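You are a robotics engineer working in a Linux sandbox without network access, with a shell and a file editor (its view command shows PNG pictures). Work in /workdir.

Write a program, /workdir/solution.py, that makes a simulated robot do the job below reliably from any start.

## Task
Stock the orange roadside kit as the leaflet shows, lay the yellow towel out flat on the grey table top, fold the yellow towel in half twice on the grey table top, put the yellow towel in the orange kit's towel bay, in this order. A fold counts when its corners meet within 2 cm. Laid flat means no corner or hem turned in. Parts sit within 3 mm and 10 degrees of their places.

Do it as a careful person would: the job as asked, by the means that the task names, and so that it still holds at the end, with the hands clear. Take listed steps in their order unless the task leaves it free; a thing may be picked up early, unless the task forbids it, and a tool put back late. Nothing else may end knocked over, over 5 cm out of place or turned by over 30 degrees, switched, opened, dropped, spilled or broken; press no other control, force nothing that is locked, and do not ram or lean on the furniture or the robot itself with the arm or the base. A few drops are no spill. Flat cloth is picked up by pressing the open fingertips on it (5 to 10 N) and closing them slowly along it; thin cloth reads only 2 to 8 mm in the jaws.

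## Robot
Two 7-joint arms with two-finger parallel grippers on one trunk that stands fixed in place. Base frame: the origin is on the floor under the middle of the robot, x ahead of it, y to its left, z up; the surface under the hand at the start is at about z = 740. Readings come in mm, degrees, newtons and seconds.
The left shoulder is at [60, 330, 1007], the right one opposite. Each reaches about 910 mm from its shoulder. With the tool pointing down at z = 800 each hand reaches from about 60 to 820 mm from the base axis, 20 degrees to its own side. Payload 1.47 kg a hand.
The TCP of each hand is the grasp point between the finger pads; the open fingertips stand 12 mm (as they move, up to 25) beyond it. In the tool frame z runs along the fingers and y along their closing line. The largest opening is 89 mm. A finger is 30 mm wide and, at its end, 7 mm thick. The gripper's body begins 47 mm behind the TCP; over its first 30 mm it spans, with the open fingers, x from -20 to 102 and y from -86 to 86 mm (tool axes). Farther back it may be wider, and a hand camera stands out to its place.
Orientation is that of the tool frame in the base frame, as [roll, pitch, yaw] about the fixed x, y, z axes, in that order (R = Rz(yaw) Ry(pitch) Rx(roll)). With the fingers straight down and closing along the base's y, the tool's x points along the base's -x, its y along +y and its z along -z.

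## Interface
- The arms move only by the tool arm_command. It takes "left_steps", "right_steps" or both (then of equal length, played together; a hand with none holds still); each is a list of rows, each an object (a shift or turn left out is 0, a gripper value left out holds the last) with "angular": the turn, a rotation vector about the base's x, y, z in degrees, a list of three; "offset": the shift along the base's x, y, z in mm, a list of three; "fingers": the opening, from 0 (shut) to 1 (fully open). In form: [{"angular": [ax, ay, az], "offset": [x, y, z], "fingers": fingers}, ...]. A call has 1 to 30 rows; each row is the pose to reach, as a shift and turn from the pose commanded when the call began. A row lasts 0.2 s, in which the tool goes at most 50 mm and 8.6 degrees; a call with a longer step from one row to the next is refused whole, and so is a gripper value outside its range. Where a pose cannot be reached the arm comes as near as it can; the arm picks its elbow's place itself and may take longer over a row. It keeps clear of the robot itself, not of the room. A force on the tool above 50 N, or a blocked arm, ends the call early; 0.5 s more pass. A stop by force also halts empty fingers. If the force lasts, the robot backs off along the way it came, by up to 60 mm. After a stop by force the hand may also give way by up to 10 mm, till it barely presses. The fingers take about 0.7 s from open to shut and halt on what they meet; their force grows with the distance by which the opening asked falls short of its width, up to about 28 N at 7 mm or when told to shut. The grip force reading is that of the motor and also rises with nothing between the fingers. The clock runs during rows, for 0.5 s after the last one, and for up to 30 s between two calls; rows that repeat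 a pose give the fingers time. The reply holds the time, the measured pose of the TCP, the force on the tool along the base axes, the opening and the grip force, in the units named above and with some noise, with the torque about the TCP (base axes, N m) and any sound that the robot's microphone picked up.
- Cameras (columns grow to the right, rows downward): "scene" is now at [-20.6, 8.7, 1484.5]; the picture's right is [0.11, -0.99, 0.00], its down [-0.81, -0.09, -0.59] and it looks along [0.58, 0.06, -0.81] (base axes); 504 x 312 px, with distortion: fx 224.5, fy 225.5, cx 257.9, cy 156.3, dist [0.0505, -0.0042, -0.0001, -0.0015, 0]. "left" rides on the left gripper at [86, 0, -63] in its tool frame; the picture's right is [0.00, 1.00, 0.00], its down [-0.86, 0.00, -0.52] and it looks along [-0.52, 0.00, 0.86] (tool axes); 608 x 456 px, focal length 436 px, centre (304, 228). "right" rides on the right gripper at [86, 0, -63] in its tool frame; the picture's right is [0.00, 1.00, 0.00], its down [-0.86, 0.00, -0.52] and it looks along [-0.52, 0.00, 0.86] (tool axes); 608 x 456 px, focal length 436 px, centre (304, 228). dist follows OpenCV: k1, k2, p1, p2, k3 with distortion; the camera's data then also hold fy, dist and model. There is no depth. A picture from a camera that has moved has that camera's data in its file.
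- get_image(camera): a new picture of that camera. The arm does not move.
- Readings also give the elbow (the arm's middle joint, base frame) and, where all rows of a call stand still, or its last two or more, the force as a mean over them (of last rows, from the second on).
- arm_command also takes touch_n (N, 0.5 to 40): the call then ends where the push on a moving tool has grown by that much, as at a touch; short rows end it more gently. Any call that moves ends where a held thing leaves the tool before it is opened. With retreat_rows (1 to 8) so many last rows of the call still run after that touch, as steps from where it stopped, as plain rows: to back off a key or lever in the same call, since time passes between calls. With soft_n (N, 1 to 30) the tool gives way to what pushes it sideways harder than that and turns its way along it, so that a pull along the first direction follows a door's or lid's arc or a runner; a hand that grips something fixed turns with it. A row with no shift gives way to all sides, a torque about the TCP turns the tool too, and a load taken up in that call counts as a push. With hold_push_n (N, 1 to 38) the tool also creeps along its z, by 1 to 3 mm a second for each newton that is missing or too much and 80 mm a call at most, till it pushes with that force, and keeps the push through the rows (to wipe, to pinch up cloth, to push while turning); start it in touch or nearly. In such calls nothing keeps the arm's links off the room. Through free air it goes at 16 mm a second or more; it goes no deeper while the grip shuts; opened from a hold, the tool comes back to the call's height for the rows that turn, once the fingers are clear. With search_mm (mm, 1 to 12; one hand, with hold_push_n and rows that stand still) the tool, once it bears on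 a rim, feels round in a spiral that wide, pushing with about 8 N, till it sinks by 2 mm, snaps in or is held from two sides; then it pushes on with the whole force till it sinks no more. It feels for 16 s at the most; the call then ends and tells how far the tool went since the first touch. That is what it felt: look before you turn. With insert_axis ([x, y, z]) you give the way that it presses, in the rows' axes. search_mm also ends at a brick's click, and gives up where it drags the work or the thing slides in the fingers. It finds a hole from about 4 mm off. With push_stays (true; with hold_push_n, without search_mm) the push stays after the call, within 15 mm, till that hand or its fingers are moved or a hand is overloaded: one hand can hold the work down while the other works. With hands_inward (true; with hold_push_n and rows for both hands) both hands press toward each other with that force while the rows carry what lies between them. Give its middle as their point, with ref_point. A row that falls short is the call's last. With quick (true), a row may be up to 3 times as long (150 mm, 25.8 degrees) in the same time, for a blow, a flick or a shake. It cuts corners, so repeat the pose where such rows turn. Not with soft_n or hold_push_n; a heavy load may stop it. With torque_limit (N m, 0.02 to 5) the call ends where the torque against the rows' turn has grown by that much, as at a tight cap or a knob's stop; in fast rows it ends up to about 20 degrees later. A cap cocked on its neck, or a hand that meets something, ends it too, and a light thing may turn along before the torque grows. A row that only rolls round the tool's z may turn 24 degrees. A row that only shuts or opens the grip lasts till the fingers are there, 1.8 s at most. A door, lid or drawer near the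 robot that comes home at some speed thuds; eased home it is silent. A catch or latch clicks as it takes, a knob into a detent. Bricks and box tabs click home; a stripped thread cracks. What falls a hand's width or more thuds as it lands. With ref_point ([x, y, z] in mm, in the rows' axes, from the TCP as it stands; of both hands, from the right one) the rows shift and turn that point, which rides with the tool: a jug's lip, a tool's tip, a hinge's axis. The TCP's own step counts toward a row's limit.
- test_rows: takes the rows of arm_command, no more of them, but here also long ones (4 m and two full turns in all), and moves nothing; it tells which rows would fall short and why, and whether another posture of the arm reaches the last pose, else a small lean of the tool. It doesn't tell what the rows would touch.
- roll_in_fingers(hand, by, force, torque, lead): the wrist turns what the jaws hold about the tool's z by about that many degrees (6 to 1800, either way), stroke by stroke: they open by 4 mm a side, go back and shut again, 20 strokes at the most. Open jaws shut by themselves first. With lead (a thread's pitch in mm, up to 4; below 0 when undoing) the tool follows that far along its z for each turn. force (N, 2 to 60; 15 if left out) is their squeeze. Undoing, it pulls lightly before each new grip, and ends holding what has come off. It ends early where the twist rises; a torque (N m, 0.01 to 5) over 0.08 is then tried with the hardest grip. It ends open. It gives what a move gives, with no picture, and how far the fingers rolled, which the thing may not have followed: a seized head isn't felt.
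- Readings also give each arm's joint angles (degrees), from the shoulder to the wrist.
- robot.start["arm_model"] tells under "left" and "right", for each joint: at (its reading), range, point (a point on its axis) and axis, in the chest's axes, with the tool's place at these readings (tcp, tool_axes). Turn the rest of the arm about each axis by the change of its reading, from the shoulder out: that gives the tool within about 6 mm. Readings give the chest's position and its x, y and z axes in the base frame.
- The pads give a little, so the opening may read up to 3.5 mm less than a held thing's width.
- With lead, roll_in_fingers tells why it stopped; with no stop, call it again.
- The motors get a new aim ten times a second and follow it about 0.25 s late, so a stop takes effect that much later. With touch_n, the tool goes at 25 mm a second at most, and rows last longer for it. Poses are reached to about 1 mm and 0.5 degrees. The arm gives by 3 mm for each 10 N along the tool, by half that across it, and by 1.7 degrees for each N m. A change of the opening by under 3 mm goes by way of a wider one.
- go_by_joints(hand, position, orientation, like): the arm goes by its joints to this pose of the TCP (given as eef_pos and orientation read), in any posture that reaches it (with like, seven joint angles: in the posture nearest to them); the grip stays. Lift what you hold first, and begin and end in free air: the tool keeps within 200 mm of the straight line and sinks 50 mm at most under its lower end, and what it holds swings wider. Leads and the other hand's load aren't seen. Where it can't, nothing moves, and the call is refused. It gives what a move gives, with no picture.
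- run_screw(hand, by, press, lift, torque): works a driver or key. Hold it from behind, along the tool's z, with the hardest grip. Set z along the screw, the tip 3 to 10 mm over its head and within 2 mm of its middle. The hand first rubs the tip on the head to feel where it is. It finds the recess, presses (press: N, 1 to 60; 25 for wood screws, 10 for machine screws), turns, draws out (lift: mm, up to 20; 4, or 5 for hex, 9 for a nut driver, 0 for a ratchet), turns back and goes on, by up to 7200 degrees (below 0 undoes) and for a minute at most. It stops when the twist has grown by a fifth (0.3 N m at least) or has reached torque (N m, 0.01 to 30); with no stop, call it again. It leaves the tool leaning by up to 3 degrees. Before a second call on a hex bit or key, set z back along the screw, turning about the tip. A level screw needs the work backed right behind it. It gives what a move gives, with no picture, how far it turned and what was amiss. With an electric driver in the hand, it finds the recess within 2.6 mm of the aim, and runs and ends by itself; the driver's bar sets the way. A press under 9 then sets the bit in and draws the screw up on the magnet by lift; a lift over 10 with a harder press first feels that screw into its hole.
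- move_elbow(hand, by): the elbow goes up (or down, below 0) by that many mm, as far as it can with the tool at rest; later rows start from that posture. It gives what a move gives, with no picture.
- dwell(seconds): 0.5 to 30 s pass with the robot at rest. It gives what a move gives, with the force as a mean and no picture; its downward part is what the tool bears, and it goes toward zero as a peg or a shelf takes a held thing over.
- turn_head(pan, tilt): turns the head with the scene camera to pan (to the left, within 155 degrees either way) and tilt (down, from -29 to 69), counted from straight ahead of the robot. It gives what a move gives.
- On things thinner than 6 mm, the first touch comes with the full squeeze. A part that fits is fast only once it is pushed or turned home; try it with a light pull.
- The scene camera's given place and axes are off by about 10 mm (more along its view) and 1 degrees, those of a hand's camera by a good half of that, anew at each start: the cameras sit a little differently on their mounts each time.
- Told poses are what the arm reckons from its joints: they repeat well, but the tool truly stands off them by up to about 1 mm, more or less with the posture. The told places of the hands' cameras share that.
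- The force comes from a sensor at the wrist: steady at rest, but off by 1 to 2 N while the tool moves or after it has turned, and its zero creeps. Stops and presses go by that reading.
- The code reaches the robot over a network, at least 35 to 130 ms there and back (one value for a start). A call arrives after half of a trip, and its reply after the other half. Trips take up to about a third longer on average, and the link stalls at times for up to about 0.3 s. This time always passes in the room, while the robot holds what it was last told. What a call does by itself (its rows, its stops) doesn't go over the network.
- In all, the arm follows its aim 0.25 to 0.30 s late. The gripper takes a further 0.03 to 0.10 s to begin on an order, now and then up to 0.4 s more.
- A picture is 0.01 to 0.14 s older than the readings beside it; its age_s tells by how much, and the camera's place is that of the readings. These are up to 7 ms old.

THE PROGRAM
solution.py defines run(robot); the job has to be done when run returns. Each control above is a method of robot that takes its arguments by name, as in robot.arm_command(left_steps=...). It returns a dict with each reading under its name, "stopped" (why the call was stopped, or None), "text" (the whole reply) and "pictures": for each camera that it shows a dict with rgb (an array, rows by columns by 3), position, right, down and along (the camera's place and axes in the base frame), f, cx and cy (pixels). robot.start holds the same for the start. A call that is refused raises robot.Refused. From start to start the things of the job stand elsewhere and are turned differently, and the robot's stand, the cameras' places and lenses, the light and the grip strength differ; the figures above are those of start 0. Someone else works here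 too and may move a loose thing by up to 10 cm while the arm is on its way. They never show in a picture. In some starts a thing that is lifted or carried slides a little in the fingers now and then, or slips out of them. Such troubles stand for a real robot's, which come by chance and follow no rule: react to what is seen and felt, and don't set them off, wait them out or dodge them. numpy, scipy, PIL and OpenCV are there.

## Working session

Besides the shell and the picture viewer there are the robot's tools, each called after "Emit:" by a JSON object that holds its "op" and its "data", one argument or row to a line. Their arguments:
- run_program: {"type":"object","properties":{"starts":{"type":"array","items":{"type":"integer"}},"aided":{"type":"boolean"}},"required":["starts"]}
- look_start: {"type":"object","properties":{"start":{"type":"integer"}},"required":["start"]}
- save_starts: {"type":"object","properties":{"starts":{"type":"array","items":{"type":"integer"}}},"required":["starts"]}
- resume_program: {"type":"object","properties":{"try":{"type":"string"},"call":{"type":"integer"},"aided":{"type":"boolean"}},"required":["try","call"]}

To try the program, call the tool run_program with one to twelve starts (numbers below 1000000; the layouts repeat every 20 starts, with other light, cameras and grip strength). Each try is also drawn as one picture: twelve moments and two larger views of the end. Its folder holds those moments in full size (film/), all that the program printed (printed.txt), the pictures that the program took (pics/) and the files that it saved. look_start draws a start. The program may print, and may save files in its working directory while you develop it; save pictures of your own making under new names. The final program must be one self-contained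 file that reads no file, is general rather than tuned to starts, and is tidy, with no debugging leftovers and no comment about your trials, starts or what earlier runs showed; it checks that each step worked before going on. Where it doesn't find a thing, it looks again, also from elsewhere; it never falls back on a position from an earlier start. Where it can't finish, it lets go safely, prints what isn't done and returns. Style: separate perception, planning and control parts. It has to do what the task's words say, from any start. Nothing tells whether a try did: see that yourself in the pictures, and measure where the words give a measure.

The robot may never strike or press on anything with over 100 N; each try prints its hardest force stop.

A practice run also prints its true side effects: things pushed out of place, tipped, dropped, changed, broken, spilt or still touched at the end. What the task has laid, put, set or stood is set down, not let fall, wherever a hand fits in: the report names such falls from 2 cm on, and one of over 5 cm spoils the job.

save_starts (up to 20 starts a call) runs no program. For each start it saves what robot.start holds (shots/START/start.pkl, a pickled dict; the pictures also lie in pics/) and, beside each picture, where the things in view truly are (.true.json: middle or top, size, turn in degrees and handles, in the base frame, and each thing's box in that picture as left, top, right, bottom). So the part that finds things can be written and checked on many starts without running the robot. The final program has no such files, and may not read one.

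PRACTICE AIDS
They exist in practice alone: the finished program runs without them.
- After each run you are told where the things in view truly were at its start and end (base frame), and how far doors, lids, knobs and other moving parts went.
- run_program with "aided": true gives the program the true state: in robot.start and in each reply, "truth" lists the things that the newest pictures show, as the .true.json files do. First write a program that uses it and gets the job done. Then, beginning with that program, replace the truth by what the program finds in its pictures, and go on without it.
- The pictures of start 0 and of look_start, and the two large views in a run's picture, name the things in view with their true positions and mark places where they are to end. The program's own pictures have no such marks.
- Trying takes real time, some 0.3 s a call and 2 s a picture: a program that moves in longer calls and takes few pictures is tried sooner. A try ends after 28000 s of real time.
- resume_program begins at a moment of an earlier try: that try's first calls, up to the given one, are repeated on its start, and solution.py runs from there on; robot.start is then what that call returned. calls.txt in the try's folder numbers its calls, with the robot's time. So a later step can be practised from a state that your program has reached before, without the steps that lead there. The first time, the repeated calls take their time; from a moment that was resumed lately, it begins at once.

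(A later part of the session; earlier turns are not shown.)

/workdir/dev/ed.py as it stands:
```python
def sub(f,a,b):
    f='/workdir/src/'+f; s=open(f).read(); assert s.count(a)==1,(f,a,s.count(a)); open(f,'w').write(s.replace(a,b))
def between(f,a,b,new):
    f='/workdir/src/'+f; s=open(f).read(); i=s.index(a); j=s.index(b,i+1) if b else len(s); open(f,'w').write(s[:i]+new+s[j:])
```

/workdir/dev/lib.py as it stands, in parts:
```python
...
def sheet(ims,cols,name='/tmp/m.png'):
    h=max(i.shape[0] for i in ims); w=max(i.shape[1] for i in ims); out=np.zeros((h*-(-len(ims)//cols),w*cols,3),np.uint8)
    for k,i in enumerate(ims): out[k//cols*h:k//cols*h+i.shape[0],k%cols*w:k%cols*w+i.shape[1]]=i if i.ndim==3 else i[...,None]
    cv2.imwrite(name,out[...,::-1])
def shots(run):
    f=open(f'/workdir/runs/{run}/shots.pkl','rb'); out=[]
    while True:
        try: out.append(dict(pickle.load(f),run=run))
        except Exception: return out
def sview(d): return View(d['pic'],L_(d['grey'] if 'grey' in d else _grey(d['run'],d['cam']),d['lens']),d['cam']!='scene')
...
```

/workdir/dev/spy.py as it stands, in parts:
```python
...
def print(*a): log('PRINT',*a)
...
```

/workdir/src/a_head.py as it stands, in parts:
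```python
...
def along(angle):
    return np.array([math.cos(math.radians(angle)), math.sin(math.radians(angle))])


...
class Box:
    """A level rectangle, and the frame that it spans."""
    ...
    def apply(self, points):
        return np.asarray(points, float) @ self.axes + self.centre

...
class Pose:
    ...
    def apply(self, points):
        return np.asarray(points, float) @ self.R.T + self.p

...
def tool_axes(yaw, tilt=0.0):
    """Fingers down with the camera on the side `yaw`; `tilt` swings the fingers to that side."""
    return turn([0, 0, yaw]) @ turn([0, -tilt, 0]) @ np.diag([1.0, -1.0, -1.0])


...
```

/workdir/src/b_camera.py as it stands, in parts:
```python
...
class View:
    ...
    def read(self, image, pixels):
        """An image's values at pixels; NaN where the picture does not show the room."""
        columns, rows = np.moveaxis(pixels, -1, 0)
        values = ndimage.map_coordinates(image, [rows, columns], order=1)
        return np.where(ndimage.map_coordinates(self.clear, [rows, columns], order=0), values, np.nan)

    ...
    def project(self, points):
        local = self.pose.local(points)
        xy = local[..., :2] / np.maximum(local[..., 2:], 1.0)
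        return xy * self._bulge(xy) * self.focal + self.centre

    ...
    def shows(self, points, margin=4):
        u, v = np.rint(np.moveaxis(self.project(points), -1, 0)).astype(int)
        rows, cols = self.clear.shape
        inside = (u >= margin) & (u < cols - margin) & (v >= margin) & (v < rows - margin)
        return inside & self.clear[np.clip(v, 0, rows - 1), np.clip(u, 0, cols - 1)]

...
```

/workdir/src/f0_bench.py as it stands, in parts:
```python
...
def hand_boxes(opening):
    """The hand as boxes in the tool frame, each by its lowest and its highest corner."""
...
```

Emit:
{"op": "run_program", "data": {
  "starts": [100,101,102,103,104,105,107,108,111,112,113,115],
  "aided": true
}}

```text
start 100: the program ran to its end; ended at 95 s after 80 calls; force stops 0; side effects: none; picture: runs/036_start100/film.png
truly, at the start (base frame, mm): green grease pot middle [673.0, -283.0, 767.0], turned 30.0 degrees; red tape roll middle [464.0, -199.0, 758.0], turned 11.0 degrees; spare wheel bearing middle [334.0, -290.0, 750.0], turned -174.0 degrees; yellow paste bottle middle [550.0, -302.0, 783.0], turned -95.0 degrees; gold wheel nut middle [775.0, -177.0, 755.0], turned 112.0 degrees; gold wheel nut middle [632.0, -88.0, 755.0], turned 89.0 degrees; gold wheel nut middle [570.0, -98.0, 755.0], turned -173.0 degrees; blue penlight middle [369.0, -116.0, 778.0], turned -95.0 degrees; yellow towel middle [479.0, 120.0, 756.0], its own corners [[511.0, 234.0, 741.0], [587.0, 104.0, 741.0], [525.0, 56.0, 760.0], [407.0, 116.0, 743.0]], 35% lying open; grey table top top [670.0, 95.0, 740.0], turned -90.0 degrees; orange kit's towel bay top [457.0, 405.0, 744.0], turned -90.0 degrees; orange kit tray middle [522.0, 405.0, 750.0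], turned -90.0 degrees; roadside kit leaflet middle [806.0, 91.0, 873.0], turned -90.0 degrees
truly, at the end (base frame, mm): green grease pot middle [673.0, -283.0, 767.0], turned 30.0 degrees; red tape roll middle [464.0, -199.0, 758.0], turned 11.0 degrees; spare wheel bearing middle [334.0, -290.0, 750.0], turned -174.0 degrees; yellow paste bottle middle [550.0, -302.0, 783.0], turned -95.0 degrees; gold wheel nut middle [570.0, -98.0, 755.0], turned -173.0 degrees; blue penlight middle [369.0, -116.0, 778.0], turned -95.0 degrees; yellow towel middle [479.0, 120.0, 756.0], its own corners [[511.0, 234.0, 741.0], [587.0, 104.0, 741.0], [525.0, 56.0, 760.0], [407.0, 116.0, 743.0]], 35% lying open; grey table top top [670.0, 95.0, 740.0], turned -90.0 degrees; spares board middle [529.0, -247.0, 744.0], turned -89.0 degrees; orange kit tray middle [522.0, 405.0, 750.0], turned -90.0 degrees; roadside kit leaflet middle [806.0, 91.0, 873.0], turned -90.0 degrees

start 101: the program ran to its end; ended at 103 s after 79 calls; force stops 0; side effects: none; picture: runs/036_start101/film.png
truly, at the start (base frame, mm): green grease pot middle [578.0, -351.0, 767.0], turned -106.0 degrees; red tape roll middle [473.0, -478.0, 749.0], turned -105.0 degrees; spare wheel bearing middle [736.0, -181.0, 750.0], turned 29.0 degrees; yellow paste bottle middle [526.0, -158.0, 774.0], turned -83.0 degrees; gold wheel nut middle [679.0, -165.0, 755.0], turned -118.0 degrees; gold wheel nut middle [602.0, -467.0, 755.0], turned 33.0 degrees; gold wheel nut middle [432.0, -64.0, 755.0], turned -69.0 degrees; blue penlight middle [409.0, -297.0, 787.0], turned 34.0 degrees; yellow towel middle [516.0, 7.0, 756.0], its own corners [[595.0, 84.0, 741.0], [591.0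, -76.0, 741.0], [500.0, -109.0, 741.0], [454.0, 24.0, 741.0]], 36% lying open; grey table top top [720.0, -5.0, 740.0], turned -90.0 degrees; orange kit's towel bay top [507.0, 305.0, 744.0], turned -90.0 degrees; spares board middle [529.0, -314.0, 744.0], turned -89.0 degrees; orange kit tray middle [572.0, 305.0, 750.0], turned -90.0 degrees
truly, at the end (base frame, mm): red tape roll middle [473.0, -478.0, 749.0], turned -105.0 degrees; spare wheel bearing middle [736.0, -181.0, 750.0], turned 29.0 degrees; yellow paste bottle middle [526.0, -158.0, 774.0], turned -83.0 degrees; gold wheel nut middle [679.0, -165.0, 755.0], turned -118.0 degrees; blue penlight middle [409.0, -297.0, 787.0], turned 34.0 degrees; yellow towel middle [516.0, 7.0, 756.0], its own corners [[595.0, 84.0, 741.0], [591.0, -76.0, 741.0], [500.0, -109.0, 741.0], [454.0, 24.0, 741.0]], 36% lying open; grey table top top [720.0, -5.0, 740.0], turned -90.0 degrees; orange kit's towel bay top [507.0, 305.0, 744.0], turned -90.0 degrees; spares board middle [529.0, -314.0, 744.0], turned -89.0 degrees; orange kit tray middle [572.0, 305.0, 750.0], turned -90.0 degrees

start 102: the program ran to its end; ended at 109 s after 84 calls; force stops 0; side effects: none; picture: runs/036_start102/film.png
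truly, at the start (base frame, mm): green grease pot middle [588.0, -332.0, 767.0], turned 27.0 degrees; red tape roll middle [429.0, -367.0, 758.0], turned 158.0 degrees; spare wheel bearing middle [484.0, -242.0, 759.0], turned -76.0 degrees; yellow paste bottle middle [344.0, -83.0, 774.0], turned -177.0 degrees; gold wheel nut middle [621.0, -482.0, 755.0], turned -116.0 degrees; gold wheel nut middle [407.0, -224.0, 764.0], turned 39.0 degrees; gold wheel nut middle [410.0, -311.0, 764.0], turned -16.0 degrees; blue penlight middle [639.0, -426.0, 778.0], turned -99.0 degrees; yellow towel middle [491.0, 2.0, 754.0], its own corners [[581.0, 94.0, 741.0], [600.0, -55.0, 741.0], [433.0, -148.0, 741.0], [416.0, 10.0, 741.0]], 44% lying open; grey table top top [620.0, -5.0, 740.0], turned -90.0 degrees; orange kit's towel bay top [407.0, 305.0, 744.0], turned -90.0 degrees; spares board middle [443.0, -294.0, 744.0], turned -91.0 degrees; roadside kit leaflet middle [812.0, -101.0, 873.0], turned -84.0 degrees; orange kit tray middle [472.0, 305.0, 750.0], turned -90.0 degrees
truly, at the end (base frame, mm): green grease pot middle [588.0, -332.0, 767.0], turned 27.0 degrees; red tape roll middle [429.0, -367.0, 758.0], turned 158.0 degrees; spare wheel bearing middle [484.0, -242.0, 759.0], turned -76.0 degrees; yellow paste bottle middle [344.0, -83.0, 774.0], turned -177.0 degrees; gold wheel nut middle [621.0, -482.0, 755.0], turned -116.0 degrees; gold wheel nut middle [407.0, -224.0, 764.0], turned 39.0 degrees; gold wheel nut middle [410.0, -311.0, 764.0], turned -16.0 degrees; blue penlight middle [639.0, -426.0, 778.0], turned -99.0 degrees; yellow towel middle [491.0, 2.0, 754.0], its own corners [[581.0, 94.0, 741.0], [600.0, -55.0, 741.0], [433.0, -148.0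, 741.0], [416.0, 10.0, 741.0]], 44% lying open; grey table top top [620.0, -5.0, 740.0], turned -90.0 degrees; orange kit's towel bay top [407.0, 305.0, 744.0], turned -90.0 degrees; spares board middle [443.0, -294.0, 744.0], turned -91.0 degrees; orange kit tray middle [472.0, 305.0, 750.0], turned -90.0 degrees; roadside kit leaflet middle [812.0, -101.0, 873.0], turned -84.0 degrees

start 103: the program ran to its end; ended at 109 s after 84 calls; force stops 0; side effects: none; picture: runs/036_start103/film.png
truly, at the start (base frame, mm): green grease pot middle [360.0, -131.0, 767.0], turned -153.0 degrees; red tape roll middle [735.0, -154.0, 749.0], turned 143.0 degrees; spare wheel bearing middle [548.0, -105.0, 755.0], turned -11.0 degrees; yellow paste bottle middle [380.0, -61.0, 774.0], turned -9.0 degrees; gold wheel nut middle [333.0, -30.0, 755.0], turned 85.0 degrees; gold wheel nut middle [669.0, -311.0, 755.0], turned -129.0 degrees; gold wheel nut middle [354.0, -320.0, 750.0], turned 3.0 degrees; blue penlight middle [458.0, -239.0, 787.0], turned 173.0 degrees; yellow towel middle [480.0, 109.0, 756.0], its own corners [[562.0, 193.0, 741.0], [574.0, 42.0, 741.0], [484.0, 6.0, 750.0], [382.0, 142.0, 741.0]], 37% lying open; grey table top top [620.0, 95.0, 740.0], turned -90.0 degrees; orange kit's towel bay top [407.0, 405.0, 744.0], turned -90.0 degrees; orange kit tray middle [472.0, 405.0, 750.0], turned -90.0 degrees; spares board middle [460.0, -205.0, 744.0], turned -90.0 degrees; roadside kit leaflet middle [818.0, 168.0, 873.0], turned -80.0 degrees
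truly, at the end (base frame, mm): green grease pot middle [360.0, -131.0, 767.0], turned -153.0 degrees; red tape roll middle [735.0, -154.0, 749.0], turned 143.0 degrees; spare wheel bearing middle [548.0, -105.0, 755.0], turned -11.0 degrees; yellow paste bottle middle [380.0, -61.0, 774.0], turned -9.0 degrees; gold wheel nut middle [333.0, -30.0, 755.0], turned 85.0 degrees; gold wheel nut middle [354.0, -320.0, 750.0], turned 3.0 degrees; blue penlight middle [458.0, -239.0, 787.0], turned 173.0 degrees; yellow towel middle [480.0, 109.0, 756.0], its own corners [[562.0, 193.0, 741.0], [574.0, 42.0, 741.0], [484.0, 6.0, 750.0], [382.0, 142.0, 741.0]], 37% lying open; grey table top top [620.0, 95.0, 740.0], turned -90.0 degrees; orange kit's towel bay top [407.0, 405.0, 744.0], turned -90.0 degrees; spares board middle [460.0, -205.0, 744.0], turned -90.0 degrees; orange kit tray middle [472.0, 405.0, 750.0], turned -90.0 degrees

start 104: the program ran to its end; ended at 103 s after 82 calls; force stops 0; side effects: none; picture: runs/036_start104/film.png
truly, at the start (base frame, mm): green grease pot middle [556.0, -366.0, 758.0], turned 11.0 degrees; red tape roll middle [458.0, -326.0, 749.0], turned 109.0 degrees; spare wheel bearing middle [707.0, -234.0, 750.0], turned 116.0 degrees; yellow paste bottle middle [620.0, -164.0, 783.0], turned -56.0 degrees; gold wheel nut middle [452.0, -56.0, 755.0], turned 16.0 degrees; gold wheel nut middle [377.0, -178.0, 764.0], turned -109.0 degrees; gold wheel nut middle [575.0, -128.0, 764.0], turned 52.0 degrees; blue penlight middle [327.0, -260.0, 787.0], turned -67.0 degrees; yellow towel middle [530.0, 93.0, 755.0], its own corners [[604.0, 175.0, 741.0], [614.0, 21.0, 741.0], [534.0, -5.0, 741.0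], [454.0, 130.0, 741.0]], 35% lying open; grey table top top [620.0, 95.0, 740.0], turned -90.0 degrees; orange kit's towel bay top [407.0, 405.0, 744.0], turned -90.0 degrees; spares board middle [478.0, -196.0, 744.0], turned -92.0 degrees; orange kit tray middle [472.0, 405.0, 750.0], turned -90.0 degrees
truly, at the end (base frame, mm): green grease pot middle [556.0, -366.0, 758.0], turned 11.0 degrees; red tape roll middle [458.0, -326.0, 749.0], turned 109.0 degrees; spare wheel bearing middle [707.0, -234.0, 750.0], turned 116.0 degrees; yellow paste bottle middle [620.0, -164.0, 783.0], turned -56.0 degrees; gold wheel nut middle [452.0, -56.0, 755.0], turned 16.0 degrees; gold wheel nut middle [377.0, -178.0, 764.0], turned -109.0 degrees; gold wheel nut middle [575.0, -128.0, 764.0], turned 52.0 degrees; blue penlight middle [327.0, -260.0, 787.0], turned -67.0 degrees; yellow towel middle [530.0, 93.0, 755.0], its own corners [[604.0, 175.0, 741.0], [614.0, 21.0, 741.0], [534.0, -5.0, 741.0], [454.0, 130.0, 741.0]], 35% lying open; grey table top top [620.0, 95.0, 740.0], turned -90.0 degrees; orange kit's towel bay top [407.0, 405.0, 744.0], turned -90.0 degrees; spares board middle [478.0, -196.0, 744.0], turned -92.0 degrees; orange kit tray middle [472.0, 405.0, 750.0], turned -90.0 degrees

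start 105: the program ran to its end; ended at 98 s after 78 calls; force stops 0; side effects: none; picture: runs/036_start105/film.png
truly, at the start (base frame, mm): green grease pot middle [397.0, -115.0, 767.0], turned 21.0 degrees; red tape roll middle [497.0, -63.0, 757.0], turned -146.0 degrees; spare wheel bearing middle [264.0, 54.0, 750.0], turned 27.0 degrees; yellow paste bottle middle [619.0, 74.0, 774.0], turned 30.0 degrees; gold wheel nut middle [597.0, -225.0, 750.0], turned -100.0 degrees; gold wheel nut middle [584.0, -294.0, 755.0], turned -58.0 degrees; gold wheel nut middle [305.0, -207.0, 764.0], turned -139.0 degrees; blue penlight middle [349.0, -17.0, 778.0], turned -103.0 degrees; yellow towel middle [359.0, 169.0, 755.0], its own corners [[401.0, 273.0, 741.0], [469.0, 135.0, 741.0], [397.0, 80.0, 741.0], [286.0, 141.0, 741.0]], 38% lying open; grey table top top [570.0, 145.0, 740.0], turned -90.0 degrees; orange kit's towel bay top [357.0, 455.0, 744.0], turned -90.0 degrees; spares board middle [410.0, -155.0, 744.0], turned -90.0 degrees; orange kit tray middle [422.0, 455.0, 750.0], turned -90.0 degrees; roadside kit leaflet middle [785.0, 76.0, 873.0], turned -83.0 degrees
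truly, at the end (base frame, mm): green grease pot middle [397.0, -115.0, 767.0], turned 21.0 degrees; red tape roll middle [497.0, -63.0, 757.0], turned -146.0 degrees; spare wheel bearing middle [264.0, 54.0, 750.0], turned 27.0 degrees; yellow paste bottle middle [619.0, 74.0, 774.0], turned 30.0 degrees; gold wheel nut middle [584.0, -294.0, 755.0], turned -58.0 degrees; gold wheel nut middle [305.0, -207.0, 764.0], turned -139.0 degrees; blue penlight middle [349.0, -17.0, 778.0], turned -103.0 degrees; yellow towel middle [359.0, 169.0, 755.0], its own corners [[401.0, 273.0, 741.0], [469.0, 135.0, 741.0], [397.0, 80.0, 741.0], [286.0, 141.0, 741.0]], 38% lying open; grey table top top [570.0, 145.0, 740.0], turned -90.0 degrees; orange kit's towel bay top [357.0, 455.0, 744.0], turned -90.0 degrees; spares board middle [410.0, -155.0, 744.0], turned -90.0 degrees; orange kit tray middle [422.0, 455.0, 750.0], turned -90.0 degrees; roadside kit leaflet middle [785.0, 76.0, 873.0], turned -83.0 degrees

start 107: the program ran to its end; ended at 98 s after 80 calls; force stops 0; side effects: none; picture: runs/036_start107/film.png
truly, at the start (base frame, mm): green grease pot middle [681.0, -303.0, 758.0], turned 155.0 degrees; red tape roll middle [255.0, -162.0, 755.0], turned -179.0 degrees; spare wheel bearing middle [270.0, -37.0, 750.0], turned 64.0 degrees; yellow paste bottle middle [397.0, -273.0, 783.0], turned -135.0 degrees; gold wheel nut middle [348.0, -263.0, 764.0], turned 139.0 degrees; gold wheel nut middle [302.0, -368.0, 755.0], turned -156.0 degrees; gold wheel nut middle [410.0, -125.0, 755.0], turned 91.0 degrees; blue penlight middle [227.0, -268.0, 778.0], turned -131.0 degrees; yellow towel middle [427.0, 68.0, 755.0],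 its own corners [[470.0, 178.0, 741.0], [535.0, 40.0, 741.0], [467.0, -21.0, 741.0], [351.0, 42.0, 741.0]], 36% lying open; grey table top top [570.0, 45.0, 740.0], turned -90.0 degrees; orange kit's towel bay top [357.0, 355.0, 744.0], turned -90.0 degrees; spares board middle [410.0, -255.0, 744.0], turned -90.0 degrees; orange kit tray middle [422.0, 355.0, 750.0], turned -90.0 degrees; roadside kit leaflet middle [738.0, -7.0, 873.0], turned -110.0 degrees
truly, at the end (base frame, mm): green grease pot middle [681.0, -303.0, 758.0], turned 155.0 degrees; red tape roll middle [255.0, -162.0, 755.0], turned -179.0 degrees; spare wheel bearing middle [270.0, -37.0, 750.0], turned 64.0 degrees; yellow paste bottle middle [397.0, -273.0, 783.0], turned -135.0 degrees; gold wheel nut middle [348.0, -263.0, 764.0], turned 139.0 degrees; gold wheel nut middle [302.0, -368.0, 755.0], turned -156.0 degrees; gold wheel nut middle [410.0, -125.0, 755.0], turned 91.0 degrees; blue penlight middle [227.0, -268.0, 778.0], turned -131.0 degrees; yellow towel middle [427.0, 68.0, 755.0], its own corners [[470.0, 178.0, 741.0], [535.0, 40.0, 741.0], [467.0, -21.0, 741.0], [351.0, 42.0, 741.0]], 36% lying open; grey table top top [570.0, 45.0, 740.0], turned -90.0 degrees; orange kit's towel bay top [357.0, 355.0, 744.0], turned -90.0 degrees; spares board middle [410.0, -255.0, 744.0], turned -90.0 degrees; orange kit tray middle [422.0, 355.0, 750.0], turned -90.0 degrees

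start 108: the program ran to its end; ended at 116 s after 83 calls; force stops 0; side effects: none; picture: runs/036_start108/film.png
truly, at the start (base frame, mm): green grease pot middle [339.0, -279.0, 767.0], turned 130.0 degrees; red tape roll middle [535.0, -138.0, 758.0], turned -79.0 degrees; spare wheel bearing middle [321.0, 10.0, 750.0], turned 149.0 degrees; yellow paste bottle middle [405.0, -321.0, 774.0], turned -164.0 degrees; gold wheel nut middle [520.0, -320.0, 750.0], turned -10.0 degrees; gold wheel nut middle [340.0, -352.0, 755.0], turned 171.0 degrees; gold wheel nut middle [630.0, -75.0, 755.0], turned -84.0 degrees; blue penlight middle [766.0, -191.0, 778.0], turned 150.0 degrees; yellow towel middle [541.0, 106.0, 755.0], its own corners [[571.0, 213.0, 741.0], [652.0, 84.0, 741.0], [589.0, 23.0, 741.0], [483.0, 90.0, 741.0]], 36% lying open; grey table top top [620.0, 95.0, 740.0], turned -90.0 degrees; orange kit's towel bay top [407.0, 405.0, 744.0], turned -90.0 degrees; orange kit tray middle [472.0, 405.0, 750.0], turned -90.0 degrees; spares board middle [460.0, -205.0, 744.0], turned -90.0 degrees; roadside kit leaflet middle [799.0, 148.0, 873.0], turned -104.0 degrees
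truly, at the end (base frame, mm): green grease pot middle [339.0, -279.0, 767.0], turned 130.0 degrees; red tape roll middle [535.0, -138.0, 758.0], turned -79.0 degrees; spare wheel bearing middle [321.0, 10.0, 750.0], turned 149.0 degrees; yellow paste bottle middle [405.0, -321.0, 774.0], turned -164.0 degrees; gold wheel nut middle [520.0, -320.0, 750.0], turned -10.0 degrees; gold wheel nut middle [340.0, -352.0, 755.0], turned 171.0 degrees; gold wheel nut middle [630.0, -75.0, 755.0], turned -84.0 degrees; blue penlight middle [766.0, -191.0, 778.0], turned 150.0 degrees; yellow towel middle [541.0, 106.0, 755.0], its own corners [[571.0, 213.0, 741.0], [652.0, 84.0, 741.0], [589.0, 23.0, 741.0], [483.0, 90.0, 741.0]], 36% lying open; grey table top top [620.0, 95.0, 740.0], turned -90.0 degrees; orange kit's towel bay top [407.0, 405.0, 744.0], turned -90.0 degrees; orange kit tray middle [472.0, 405.0, 750.0], turned -90.0 degrees; spares board middle [460.0, -205.0, 744.0], turned -90.0 degrees; roadside kit leaflet middle [799.0, 148.0, 873.0], turned -104.0 degrees

start 111: the program ran to its end; ended at 93 s after 76 calls; force stops 0; side effects: none; picture: runs/036_start111/film.png
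truly, at the start (base frame, mm): green grease pot middle [728.0, -222.0, 758.0], turned -143.0 degrees; red tape roll middle [525.0, -259.0, 758.0], turned 175.0 degrees; spare wheel bearing middle [372.0, -404.0, 750.0], turned -124.0 degrees; yellow paste bottle middle [527.0, -357.0, 752.0], turned -175.0 degrees; gold wheel nut middle [577.0, -397.0, 755.0], turned -158.0 degrees; gold wheel nut middle [566.0, -156.0, 764.0], turned 19.0 degrees; gold wheel nut middle [526.0, -174.0, 764.0], turned 87.0 degrees; blue penlight middle [444.0, -119.0, 778.0], turned 112.0 degrees; yellow towel middle [589.0, -6.0, 754.0], its own corners [[638.0, 92.0, 741.0], [696.0, -49.0, 741.0], [629.0, -96.0, 749.0], [512.0, -25.0, 741.0]], 39% lying open; grey table top top [670.0, 45.0, 740.0], turned -90.0 degrees; orange kit's towel bay top [457.0, 355.0, 744.0], turned -90.0 degrees; spares board middle [531.0, -237.0, 744.0], turned -85.0 degrees; orange kit tray middle [522.0, 355.0, 750.0], turned -90.0 degrees
truly, at the end (base frame, mm): green grease pot middle [728.0, -222.0, 758.0], turned -143.0 degrees; red tape roll middle [525.0, -259.0, 758.0], turned 175.0 degrees; spare wheel bearing middle [372.0, -404.0, 750.0], turned -124.0 degrees; yellow paste bottle middle [527.0, -357.0, 752.0], turned -175.0 degrees; gold wheel nut middle [577.0, -397.0, 755.0], turned -158.0 degrees; gold wheel nut middle [566.0, -156.0, 764.0], turned 19.0 degrees; gold wheel nut middle [526.0, -174.0, 764.0], turned 87.0 degrees; blue penlight middle [444.0, -119.0, 778.0], turned 112.0 degrees; yellow towel middle [589.0, -6.0, 754.0], its own corners [[638.0, 92.0, 741.0], [696.0, -49.0, 741.0], [629.0, -96.0, 749.0], [512.0, -25.0, 741.0]], 39% lying open; grey table top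 top [670.0, 45.0, 740.0], turned -90.0 degrees; orange kit's towel bay top [457.0, 355.0, 744.0], turned -90.0 degrees; spares board middle [531.0, -237.0, 744.0], turned -85.0 degrees; orange kit tray middle [522.0, 355.0, 750.0], turned -90.0 degrees

start 112: the program ran to its end; ended at 105 s after 83 calls; force stops 0; side effects: none; picture: runs/036_start112/film.png
truly, at the start (base frame, mm): green grease pot middle [751.0, -209.0, 758.0], turned -3.0 degrees; red tape roll middle [413.0, -391.0, 757.0], turned -178.0 degrees; spare wheel bearing middle [321.0, -131.0, 750.0], turned -147.0 degrees; yellow paste bottle middle [486.0, -438.0, 774.0], turned 33.0 degrees; gold wheel nut middle [567.0, -169.0, 755.0], turned 152.0 degrees; gold wheel nut middle [646.0, -406.0, 755.0], turned 134.0 degrees; gold wheel nut middle [266.0, -248.0, 750.0], turned 92.0 degrees; blue penlight middle [344.0, -327.0, 787.0], turned -12.0 degrees; yellow towel middle [474.0, 57.0, 756.0], its own corners [[542.0, 142.0, 741.0], [553.0, -10.0, 741.0], [453.0, -64.0, 741.0], [408.0, 129.0, 741.0]], 34% lying open; grey table top top [620.0, -5.0, 740.0], turned -90.0 degrees; orange kit's towel bay top [407.0, 305.0, 744.0], turned -90.0 degrees; spares board middle [452.0, -303.0, 744.0], turned -91.0 degrees; orange kit tray middle [472.0, 305.0, 750.0], turned -90.0 degrees; roadside kit leaflet middle [807.0, 82.0, 873.0], turned -81.0 degrees
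truly, at the end (base frame, mm): green grease pot middle [751.0, -209.0, 758.0], turned -3.0 degrees; red tape roll middle [413.0, -391.0, 757.0], turned -178.0 degrees; spare wheel bearing middle [321.0, -131.0, 750.0], turned -147.0 degrees; gold wheel nut middle [567.0, -169.0, 755.0], turned 152.0 degrees; gold wheel nut middle [646.0, -406.0, 755.0], turned 134.0 degrees; gold wheel nut middle [266.0, -248.0, 750.0], turned 92.0 degrees; blue penlight middle [344.0, -327.0, 787.0], turned -12.0 degrees; yellow towel middle [474.0, 57.0, 756.0], its own corners [[542.0, 142.0, 741.0], [553.0, -10.0, 741.0], [453.0, -64.0, 741.0], [408.0, 129.0, 741.0]], 34% lying open; grey table top top [620.0, -5.0, 740.0], turned -90.0 degrees; orange kit's towel bay top [407.0, 305.0, 744.0], turned -90.0 degrees; spares board middle [452.0, -303.0, 744.0], turned -91.0 degrees; orange kit tray middle [472.0, 305.0, 750.0], turned -90.0 degrees

start 113: the program ran to its end; ended at 97 s after 78 calls; force stops 0; side effects: none; picture: runs/036_start113/film.png
truly, at the start (base frame, mm): green grease pot middle [636.0, -362.0, 758.0], turned -41.0 degrees; red tape roll middle [482.0, -519.0, 749.0], turned 171.0 degrees; spare wheel bearing middle [704.0, -338.0, 750.0], turned -8.0 degrees; yellow paste bottle middle [498.0, -236.0, 752.0], turned -180.0 degrees; gold wheel nut middle [383.0, -208.0, 755.0], turned -157.0 degrees; gold wheel nut middle [337.0, -235.0, 755.0], turned -163.0 degrees; gold wheel nut middle [430.0, -438.0, 764.0], turned 125.0 degrees; blue penlight middle [661.0, -255.0, 778.0], turned -72.0 degrees; yellow towel middle [463.0, -32.0, 754.0], its own corners [[517.0, 64.0, 741.0], [557.0, -86.0, 741.0], [487.0,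 -149.0, 741.0], [379.0, -27.0, 741.0]], 38% lying open; grey table top top [620.0, -55.0, 740.0], turned -90.0 degrees; orange kit's towel bay top [407.0, 255.0, 744.0], turned -90.0 degrees; spares board middle [460.0, -355.0, 744.0], turned -90.0 degrees; orange kit tray middle [472.0, 255.0, 750.0], turned -90.0 degrees
truly, at the end (base frame, mm): green grease pot middle [636.0, -362.0, 758.0], turned -41.0 degrees; spare wheel bearing middle [704.0, -338.0, 750.0], turned -8.0 degrees; yellow paste bottle middle [498.0, -236.0, 752.0], turned -180.0 degrees; gold wheel nut middle [383.0, -208.0, 755.0], turned -157.0 degrees; gold wheel nut middle [337.0, -235.0, 755.0], turned -163.0 degrees; gold wheel nut middle [430.0, -438.0, 764.0], turned 125.0 degrees; blue penlight middle [661.0, -255.0, 778.0], turned -72.0 degrees; yellow towel middle [463.0, -32.0, 754.0], its own corners [[517.0, 64.0, 741.0], [557.0, -86.0, 741.0], [487.0, -149.0, 741.0], [379.0, -27.0, 741.0]], 38% lying open; grey table top top [620.0, -55.0, 740.0], turned -90.0 degrees; orange kit's towel bay top [407.0, 255.0, 744.0], turned -90.0 degrees; spares board middle [460.0, -355.0, 744.0], turned -90.0 degrees; orange kit tray middle [472.0, 255.0, 750.0], turned -90.0 degrees; roadside kit leaflet middle [845.0, 40.0, 873.0], turned -92.0 degrees

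start 115: the program ran to its end; ended at 96 s after 75 calls; force stops 0; side effects: none; picture: runs/036_start115/film.png
truly, at the start (base frame, mm): green grease pot middle [728.0, -286.0, 758.0], turned 99.0 degrees; red tape roll middle [436.0, -338.0, 758.0], turned 113.0 degrees; spare wheel bearing middle [600.0, -206.0, 750.0], turned -63.0 degrees; gold wheel nut middle [327.0, -320.0, 764.0], turned 64.0 degrees; gold wheel nut middle [218.0, -292.0, 750.0], turned 104.0 degrees; blue penlight middle [432.0, -247.0, 787.0], turned -47.0 degrees; yellow towel middle [436.0, -56.0, 754.0], its own corners [[478.0, 51.0, 741.0], [542.0, -93.0, 741.0], [471.0, -147.0, 741.0], [361.0, -81.0, 741.0]], 37% lying open; grey table top top [570.0, -55.0, 740.0], turned -90.0 degrees; orange kit's towel bay top [357.0, 255.0, 744.0], turned -90.0 degrees; spares board middle [396.0, -319.0, 744.0], turned -97.0 degrees; orange kit tray middle [422.0, 255.0, 750.0], turned -90.0 degrees; roadside kit leaflet middle [762.0, -8.0, 873.0], turned -93.0 degrees
truly, at the end (base frame, mm): green grease pot middle [728.0, -286.0, 758.0], turned 99.0 degrees; red tape roll middle [436.0, -338.0, 758.0], turned 113.0 degrees; spare wheel bearing middle [600.0, -206.0, 750.0], turned -63.0 degrees; yellow paste bottle middle [256.0, -499.0, 774.0], turned -3.0 degrees; gold wheel nut middle [327.0, -320.0, 764.0], turned 64.0 degrees; gold wheel nut middle [317.0, -477.0, 755.0], turned 76.0 degrees; gold wheel nut middle [218.0, -292.0, 750.0], turned 104.0 degrees; blue penlight middle [432.0, -247.0, 787.0], turned -47.0 degrees; yellow towel middle [436.0, -56.0, 754.0], its own corners [[478.0, 51.0, 741.0], [542.0, -93.0, 741.0], [471.0, -147.0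, 741.0], [361.0, -81.0, 741.0]], 37% lying open; grey table top top [570.0, -55.0, 740.0], turned -90.0 degrees; orange kit's towel bay top [357.0, 255.0, 744.0], turned -90.0 degrees; spares board middle [396.0, -319.0, 744.0], turned -97.0 degrees; orange kit tray middle [422.0, 255.0, 750.0], turned -90.0 degrees
```

```bash
cd /workdir; grep -h "^CAL" runs/036_*/log.txt | cut -c1-130; grep "STOP\|reach\|VIA\|PRINT\|REFUSED\|PART.* [012]$" runs/036_*/log.txt | cut -c1-230; grep -c "go_" runs/036_*/log.txt | tr '\n' ' '
```

```text
CAL True [-4.16, 3.08, -4.56, 0.08, 0.31, 0.61] True [4.47, -2.18, 0.94, -0.19, 0.05, 0.42]
CAL True [-8.21, -3.35, -7.94, -0.03, -0.21, -0.05] True [-0.03, -0.15, 0.99, -0.48, -0.35, 0.39]
CAL True [1.34, 1.62, 5.56, -0.34, 0.54, 0.14] True [5.95, -0.37, -5.33, 0.4, 0.01, 0.44]
CAL True [-0.5, 8.91, -12.99, 0.05, 0.55, -0.2] True [-5.99, 5.29, 6.36, 0.42, 0.06, -0.38]
CAL True [-0.89, 4.47, -9.34, 0.09, -0.09, -0.12] True [-3.61, 0.5, 0.79, 0.65, 0.12, -0.11]
CAL True [-4.08, 3.77, -2.86, -0.06, 0.18, -0.66] True [1.5, -3.69, -1.71, 0.01, -0.41, -0.49]
CAL True [-4.23, -6.5, -5.32, 0.37, 0.23, -0.38] True [-2.04, 3.8, -6.68, -0.08, -0.14, 0.43]
CAL True [-0.55, 1.86, 0.65, -0.27, 0.63, -0.78] True [8.43, -2.61, -3.3, 0.63, 0.19, 1.14]
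CAL True [-3.59, 4.25, -1.29, 0.14, 0.2, -0.38] True [0.78, -1.64, 1.68, 0.19, -0.26, -0.01]
CAL True [-6.25, -3.94, -2.68, 0.5, -0.01, 0.31] True [-4.09, -0.13, 0.06, -0.13, -0.07, 0.37]
CAL True [-4.41, -0.16, -3.33, -0.07, -0.21, -0.76] True [0.34, -1.59, -21.23, -0.31, -0.05, 0.4]
CAL True [-2.98, -6.6, -7.42, -0.18, -0.33, -0.62] True [3.36, 0.64, 4.74, 0.07, -0.75, 0.17]
runs/036_start100/log.txt:PART ('gold wheel nut', 775.0, -177.0, 755.0) [ 775. -177.  755.] 0
runs/036_start107/log.txt:PART ('green grease pot',) [ 681. -303.  758.] 1
runs/036_start107/log.txt:VIA
runs/036_start107/log.txt:VIA
runs/036_start108/log.txt:PART ('gold wheel nut', 630.0, -75.0, 755.0) [630. -75. 755.] 2
runs/036_start108/log.txt:VIA
runs/036_start108/log.txt:PART ('blue penlight',) [ 766. -191.  778.] 2
runs/036_start108/log.txt:VIA
runs/036_start112/log.txt:VIA
runs/036_start115/log.txt:PART ('green grease pot',) [ 728. -286.  758.] 0
runs/036_start100/log.txt:2 runs/036_start101/log.txt:3 runs/036_start102/log.txt:5 runs/036_start103/log.txt:5 runs/036_start104/log.txt:4 runs/036_start105/log.txt:3 runs/036_start107/log.txt:3 runs/036_start108/log.txt:5 runs/036_start111/log.txt:2 runs/036_start112/log.txt:4 runs/036_start113/log.txt:3 runs/036_start115/log.txt:4 
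```

```bash
cd /workdir && cat >> dev/lib.py <<'E'
S36=[100,101,102,103,104,105,107,108,111,112,113,115]
@functools.cache
def run36(s):
    "dict tag -> list of (View, shot); parts under ('part',i); plus truth"
    D=shots(f'036_start{s}'); L={d['cam']:d['lens'] for d in D}; out={}
    for d in D:
        d['lens']=L[d['cam']]; t=d['stack'][0]
        key=(t,d['cam']) if isinstance(t,str) else ('part',t[1]['name'],tuple(t[1]['centre'])) if t[0]=='part' else t
        out.setdefault(key,[]).append(sview(d))
    return out,pickle.load(open(f'/workdir/runs/036_start{s}/known.pkl','rb'))
def known(K,n): return next((t for k,t in K.items() if k[0].endswith(n)),None)
E
cat > /tmp/t.py <<'E'
exec(open('/workdir/dev/lib.py').read())
V,K=run36(100); ims=[]
P=Pose(np.array([450,-50,900.]),tool_axes(-90))
for o in (89,40,20):
    v=V['gripper',o][0]; im=v.rgb.copy()
    for b in hand_boxes(o)[:7]:
        q=v.project(P.apply([(b[0,0],b[i,1],b[j,2]) for i,j in((0,0),(1,0),(1,1),(0,1))])); cv2.polylines(im,[np.int32(q)],True,(255,0,0),1)
    ims.append(im)
ims.append(V['leaf','left'][0].rgb)
def rect(slope,z0=2):
    acc=[];
    for s in S36:
        V,K=run36(s); l=known(K,'leaflet'); B=Box(np.array(l['centre'][:2]),l['yaw']+90); v=V['leaf','left'][0]
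        y,u=np.meshgrid(np.arange(230,-230,-1.),np.arange(330,-20,-1.)); pts=np.dstack([B.apply(np.dstack([u*along(slope)[0]-96.5,y])),740+z0+u*along(slope)[1]])
        im=np.float32(cv2.remap(v.rgb,np.float32(v.project(pts)),None,1)); im[~v.shows(pts)]=np.nan; acc.append(im)
    return np.array(acc)
import warnings; warnings.simplefilter('ignore')
for sl in (45,50,55,60,65): print(sl,np.nanmean(np.nanstd((lambda a:a[...,0]-a[...,2])(rect(sl)[:,100:320,30:430]),axis=0)))
for sl in (55,60): ims.append(np.uint8(np.nan_to_num(np.nanmean(rect(sl),0))))
sheet(ims,3)
E
python3 /tmp/t.py
```

```text
45 14.97648
50 13.777928
55 12.61794
60 11.610539
65 12.638707
```

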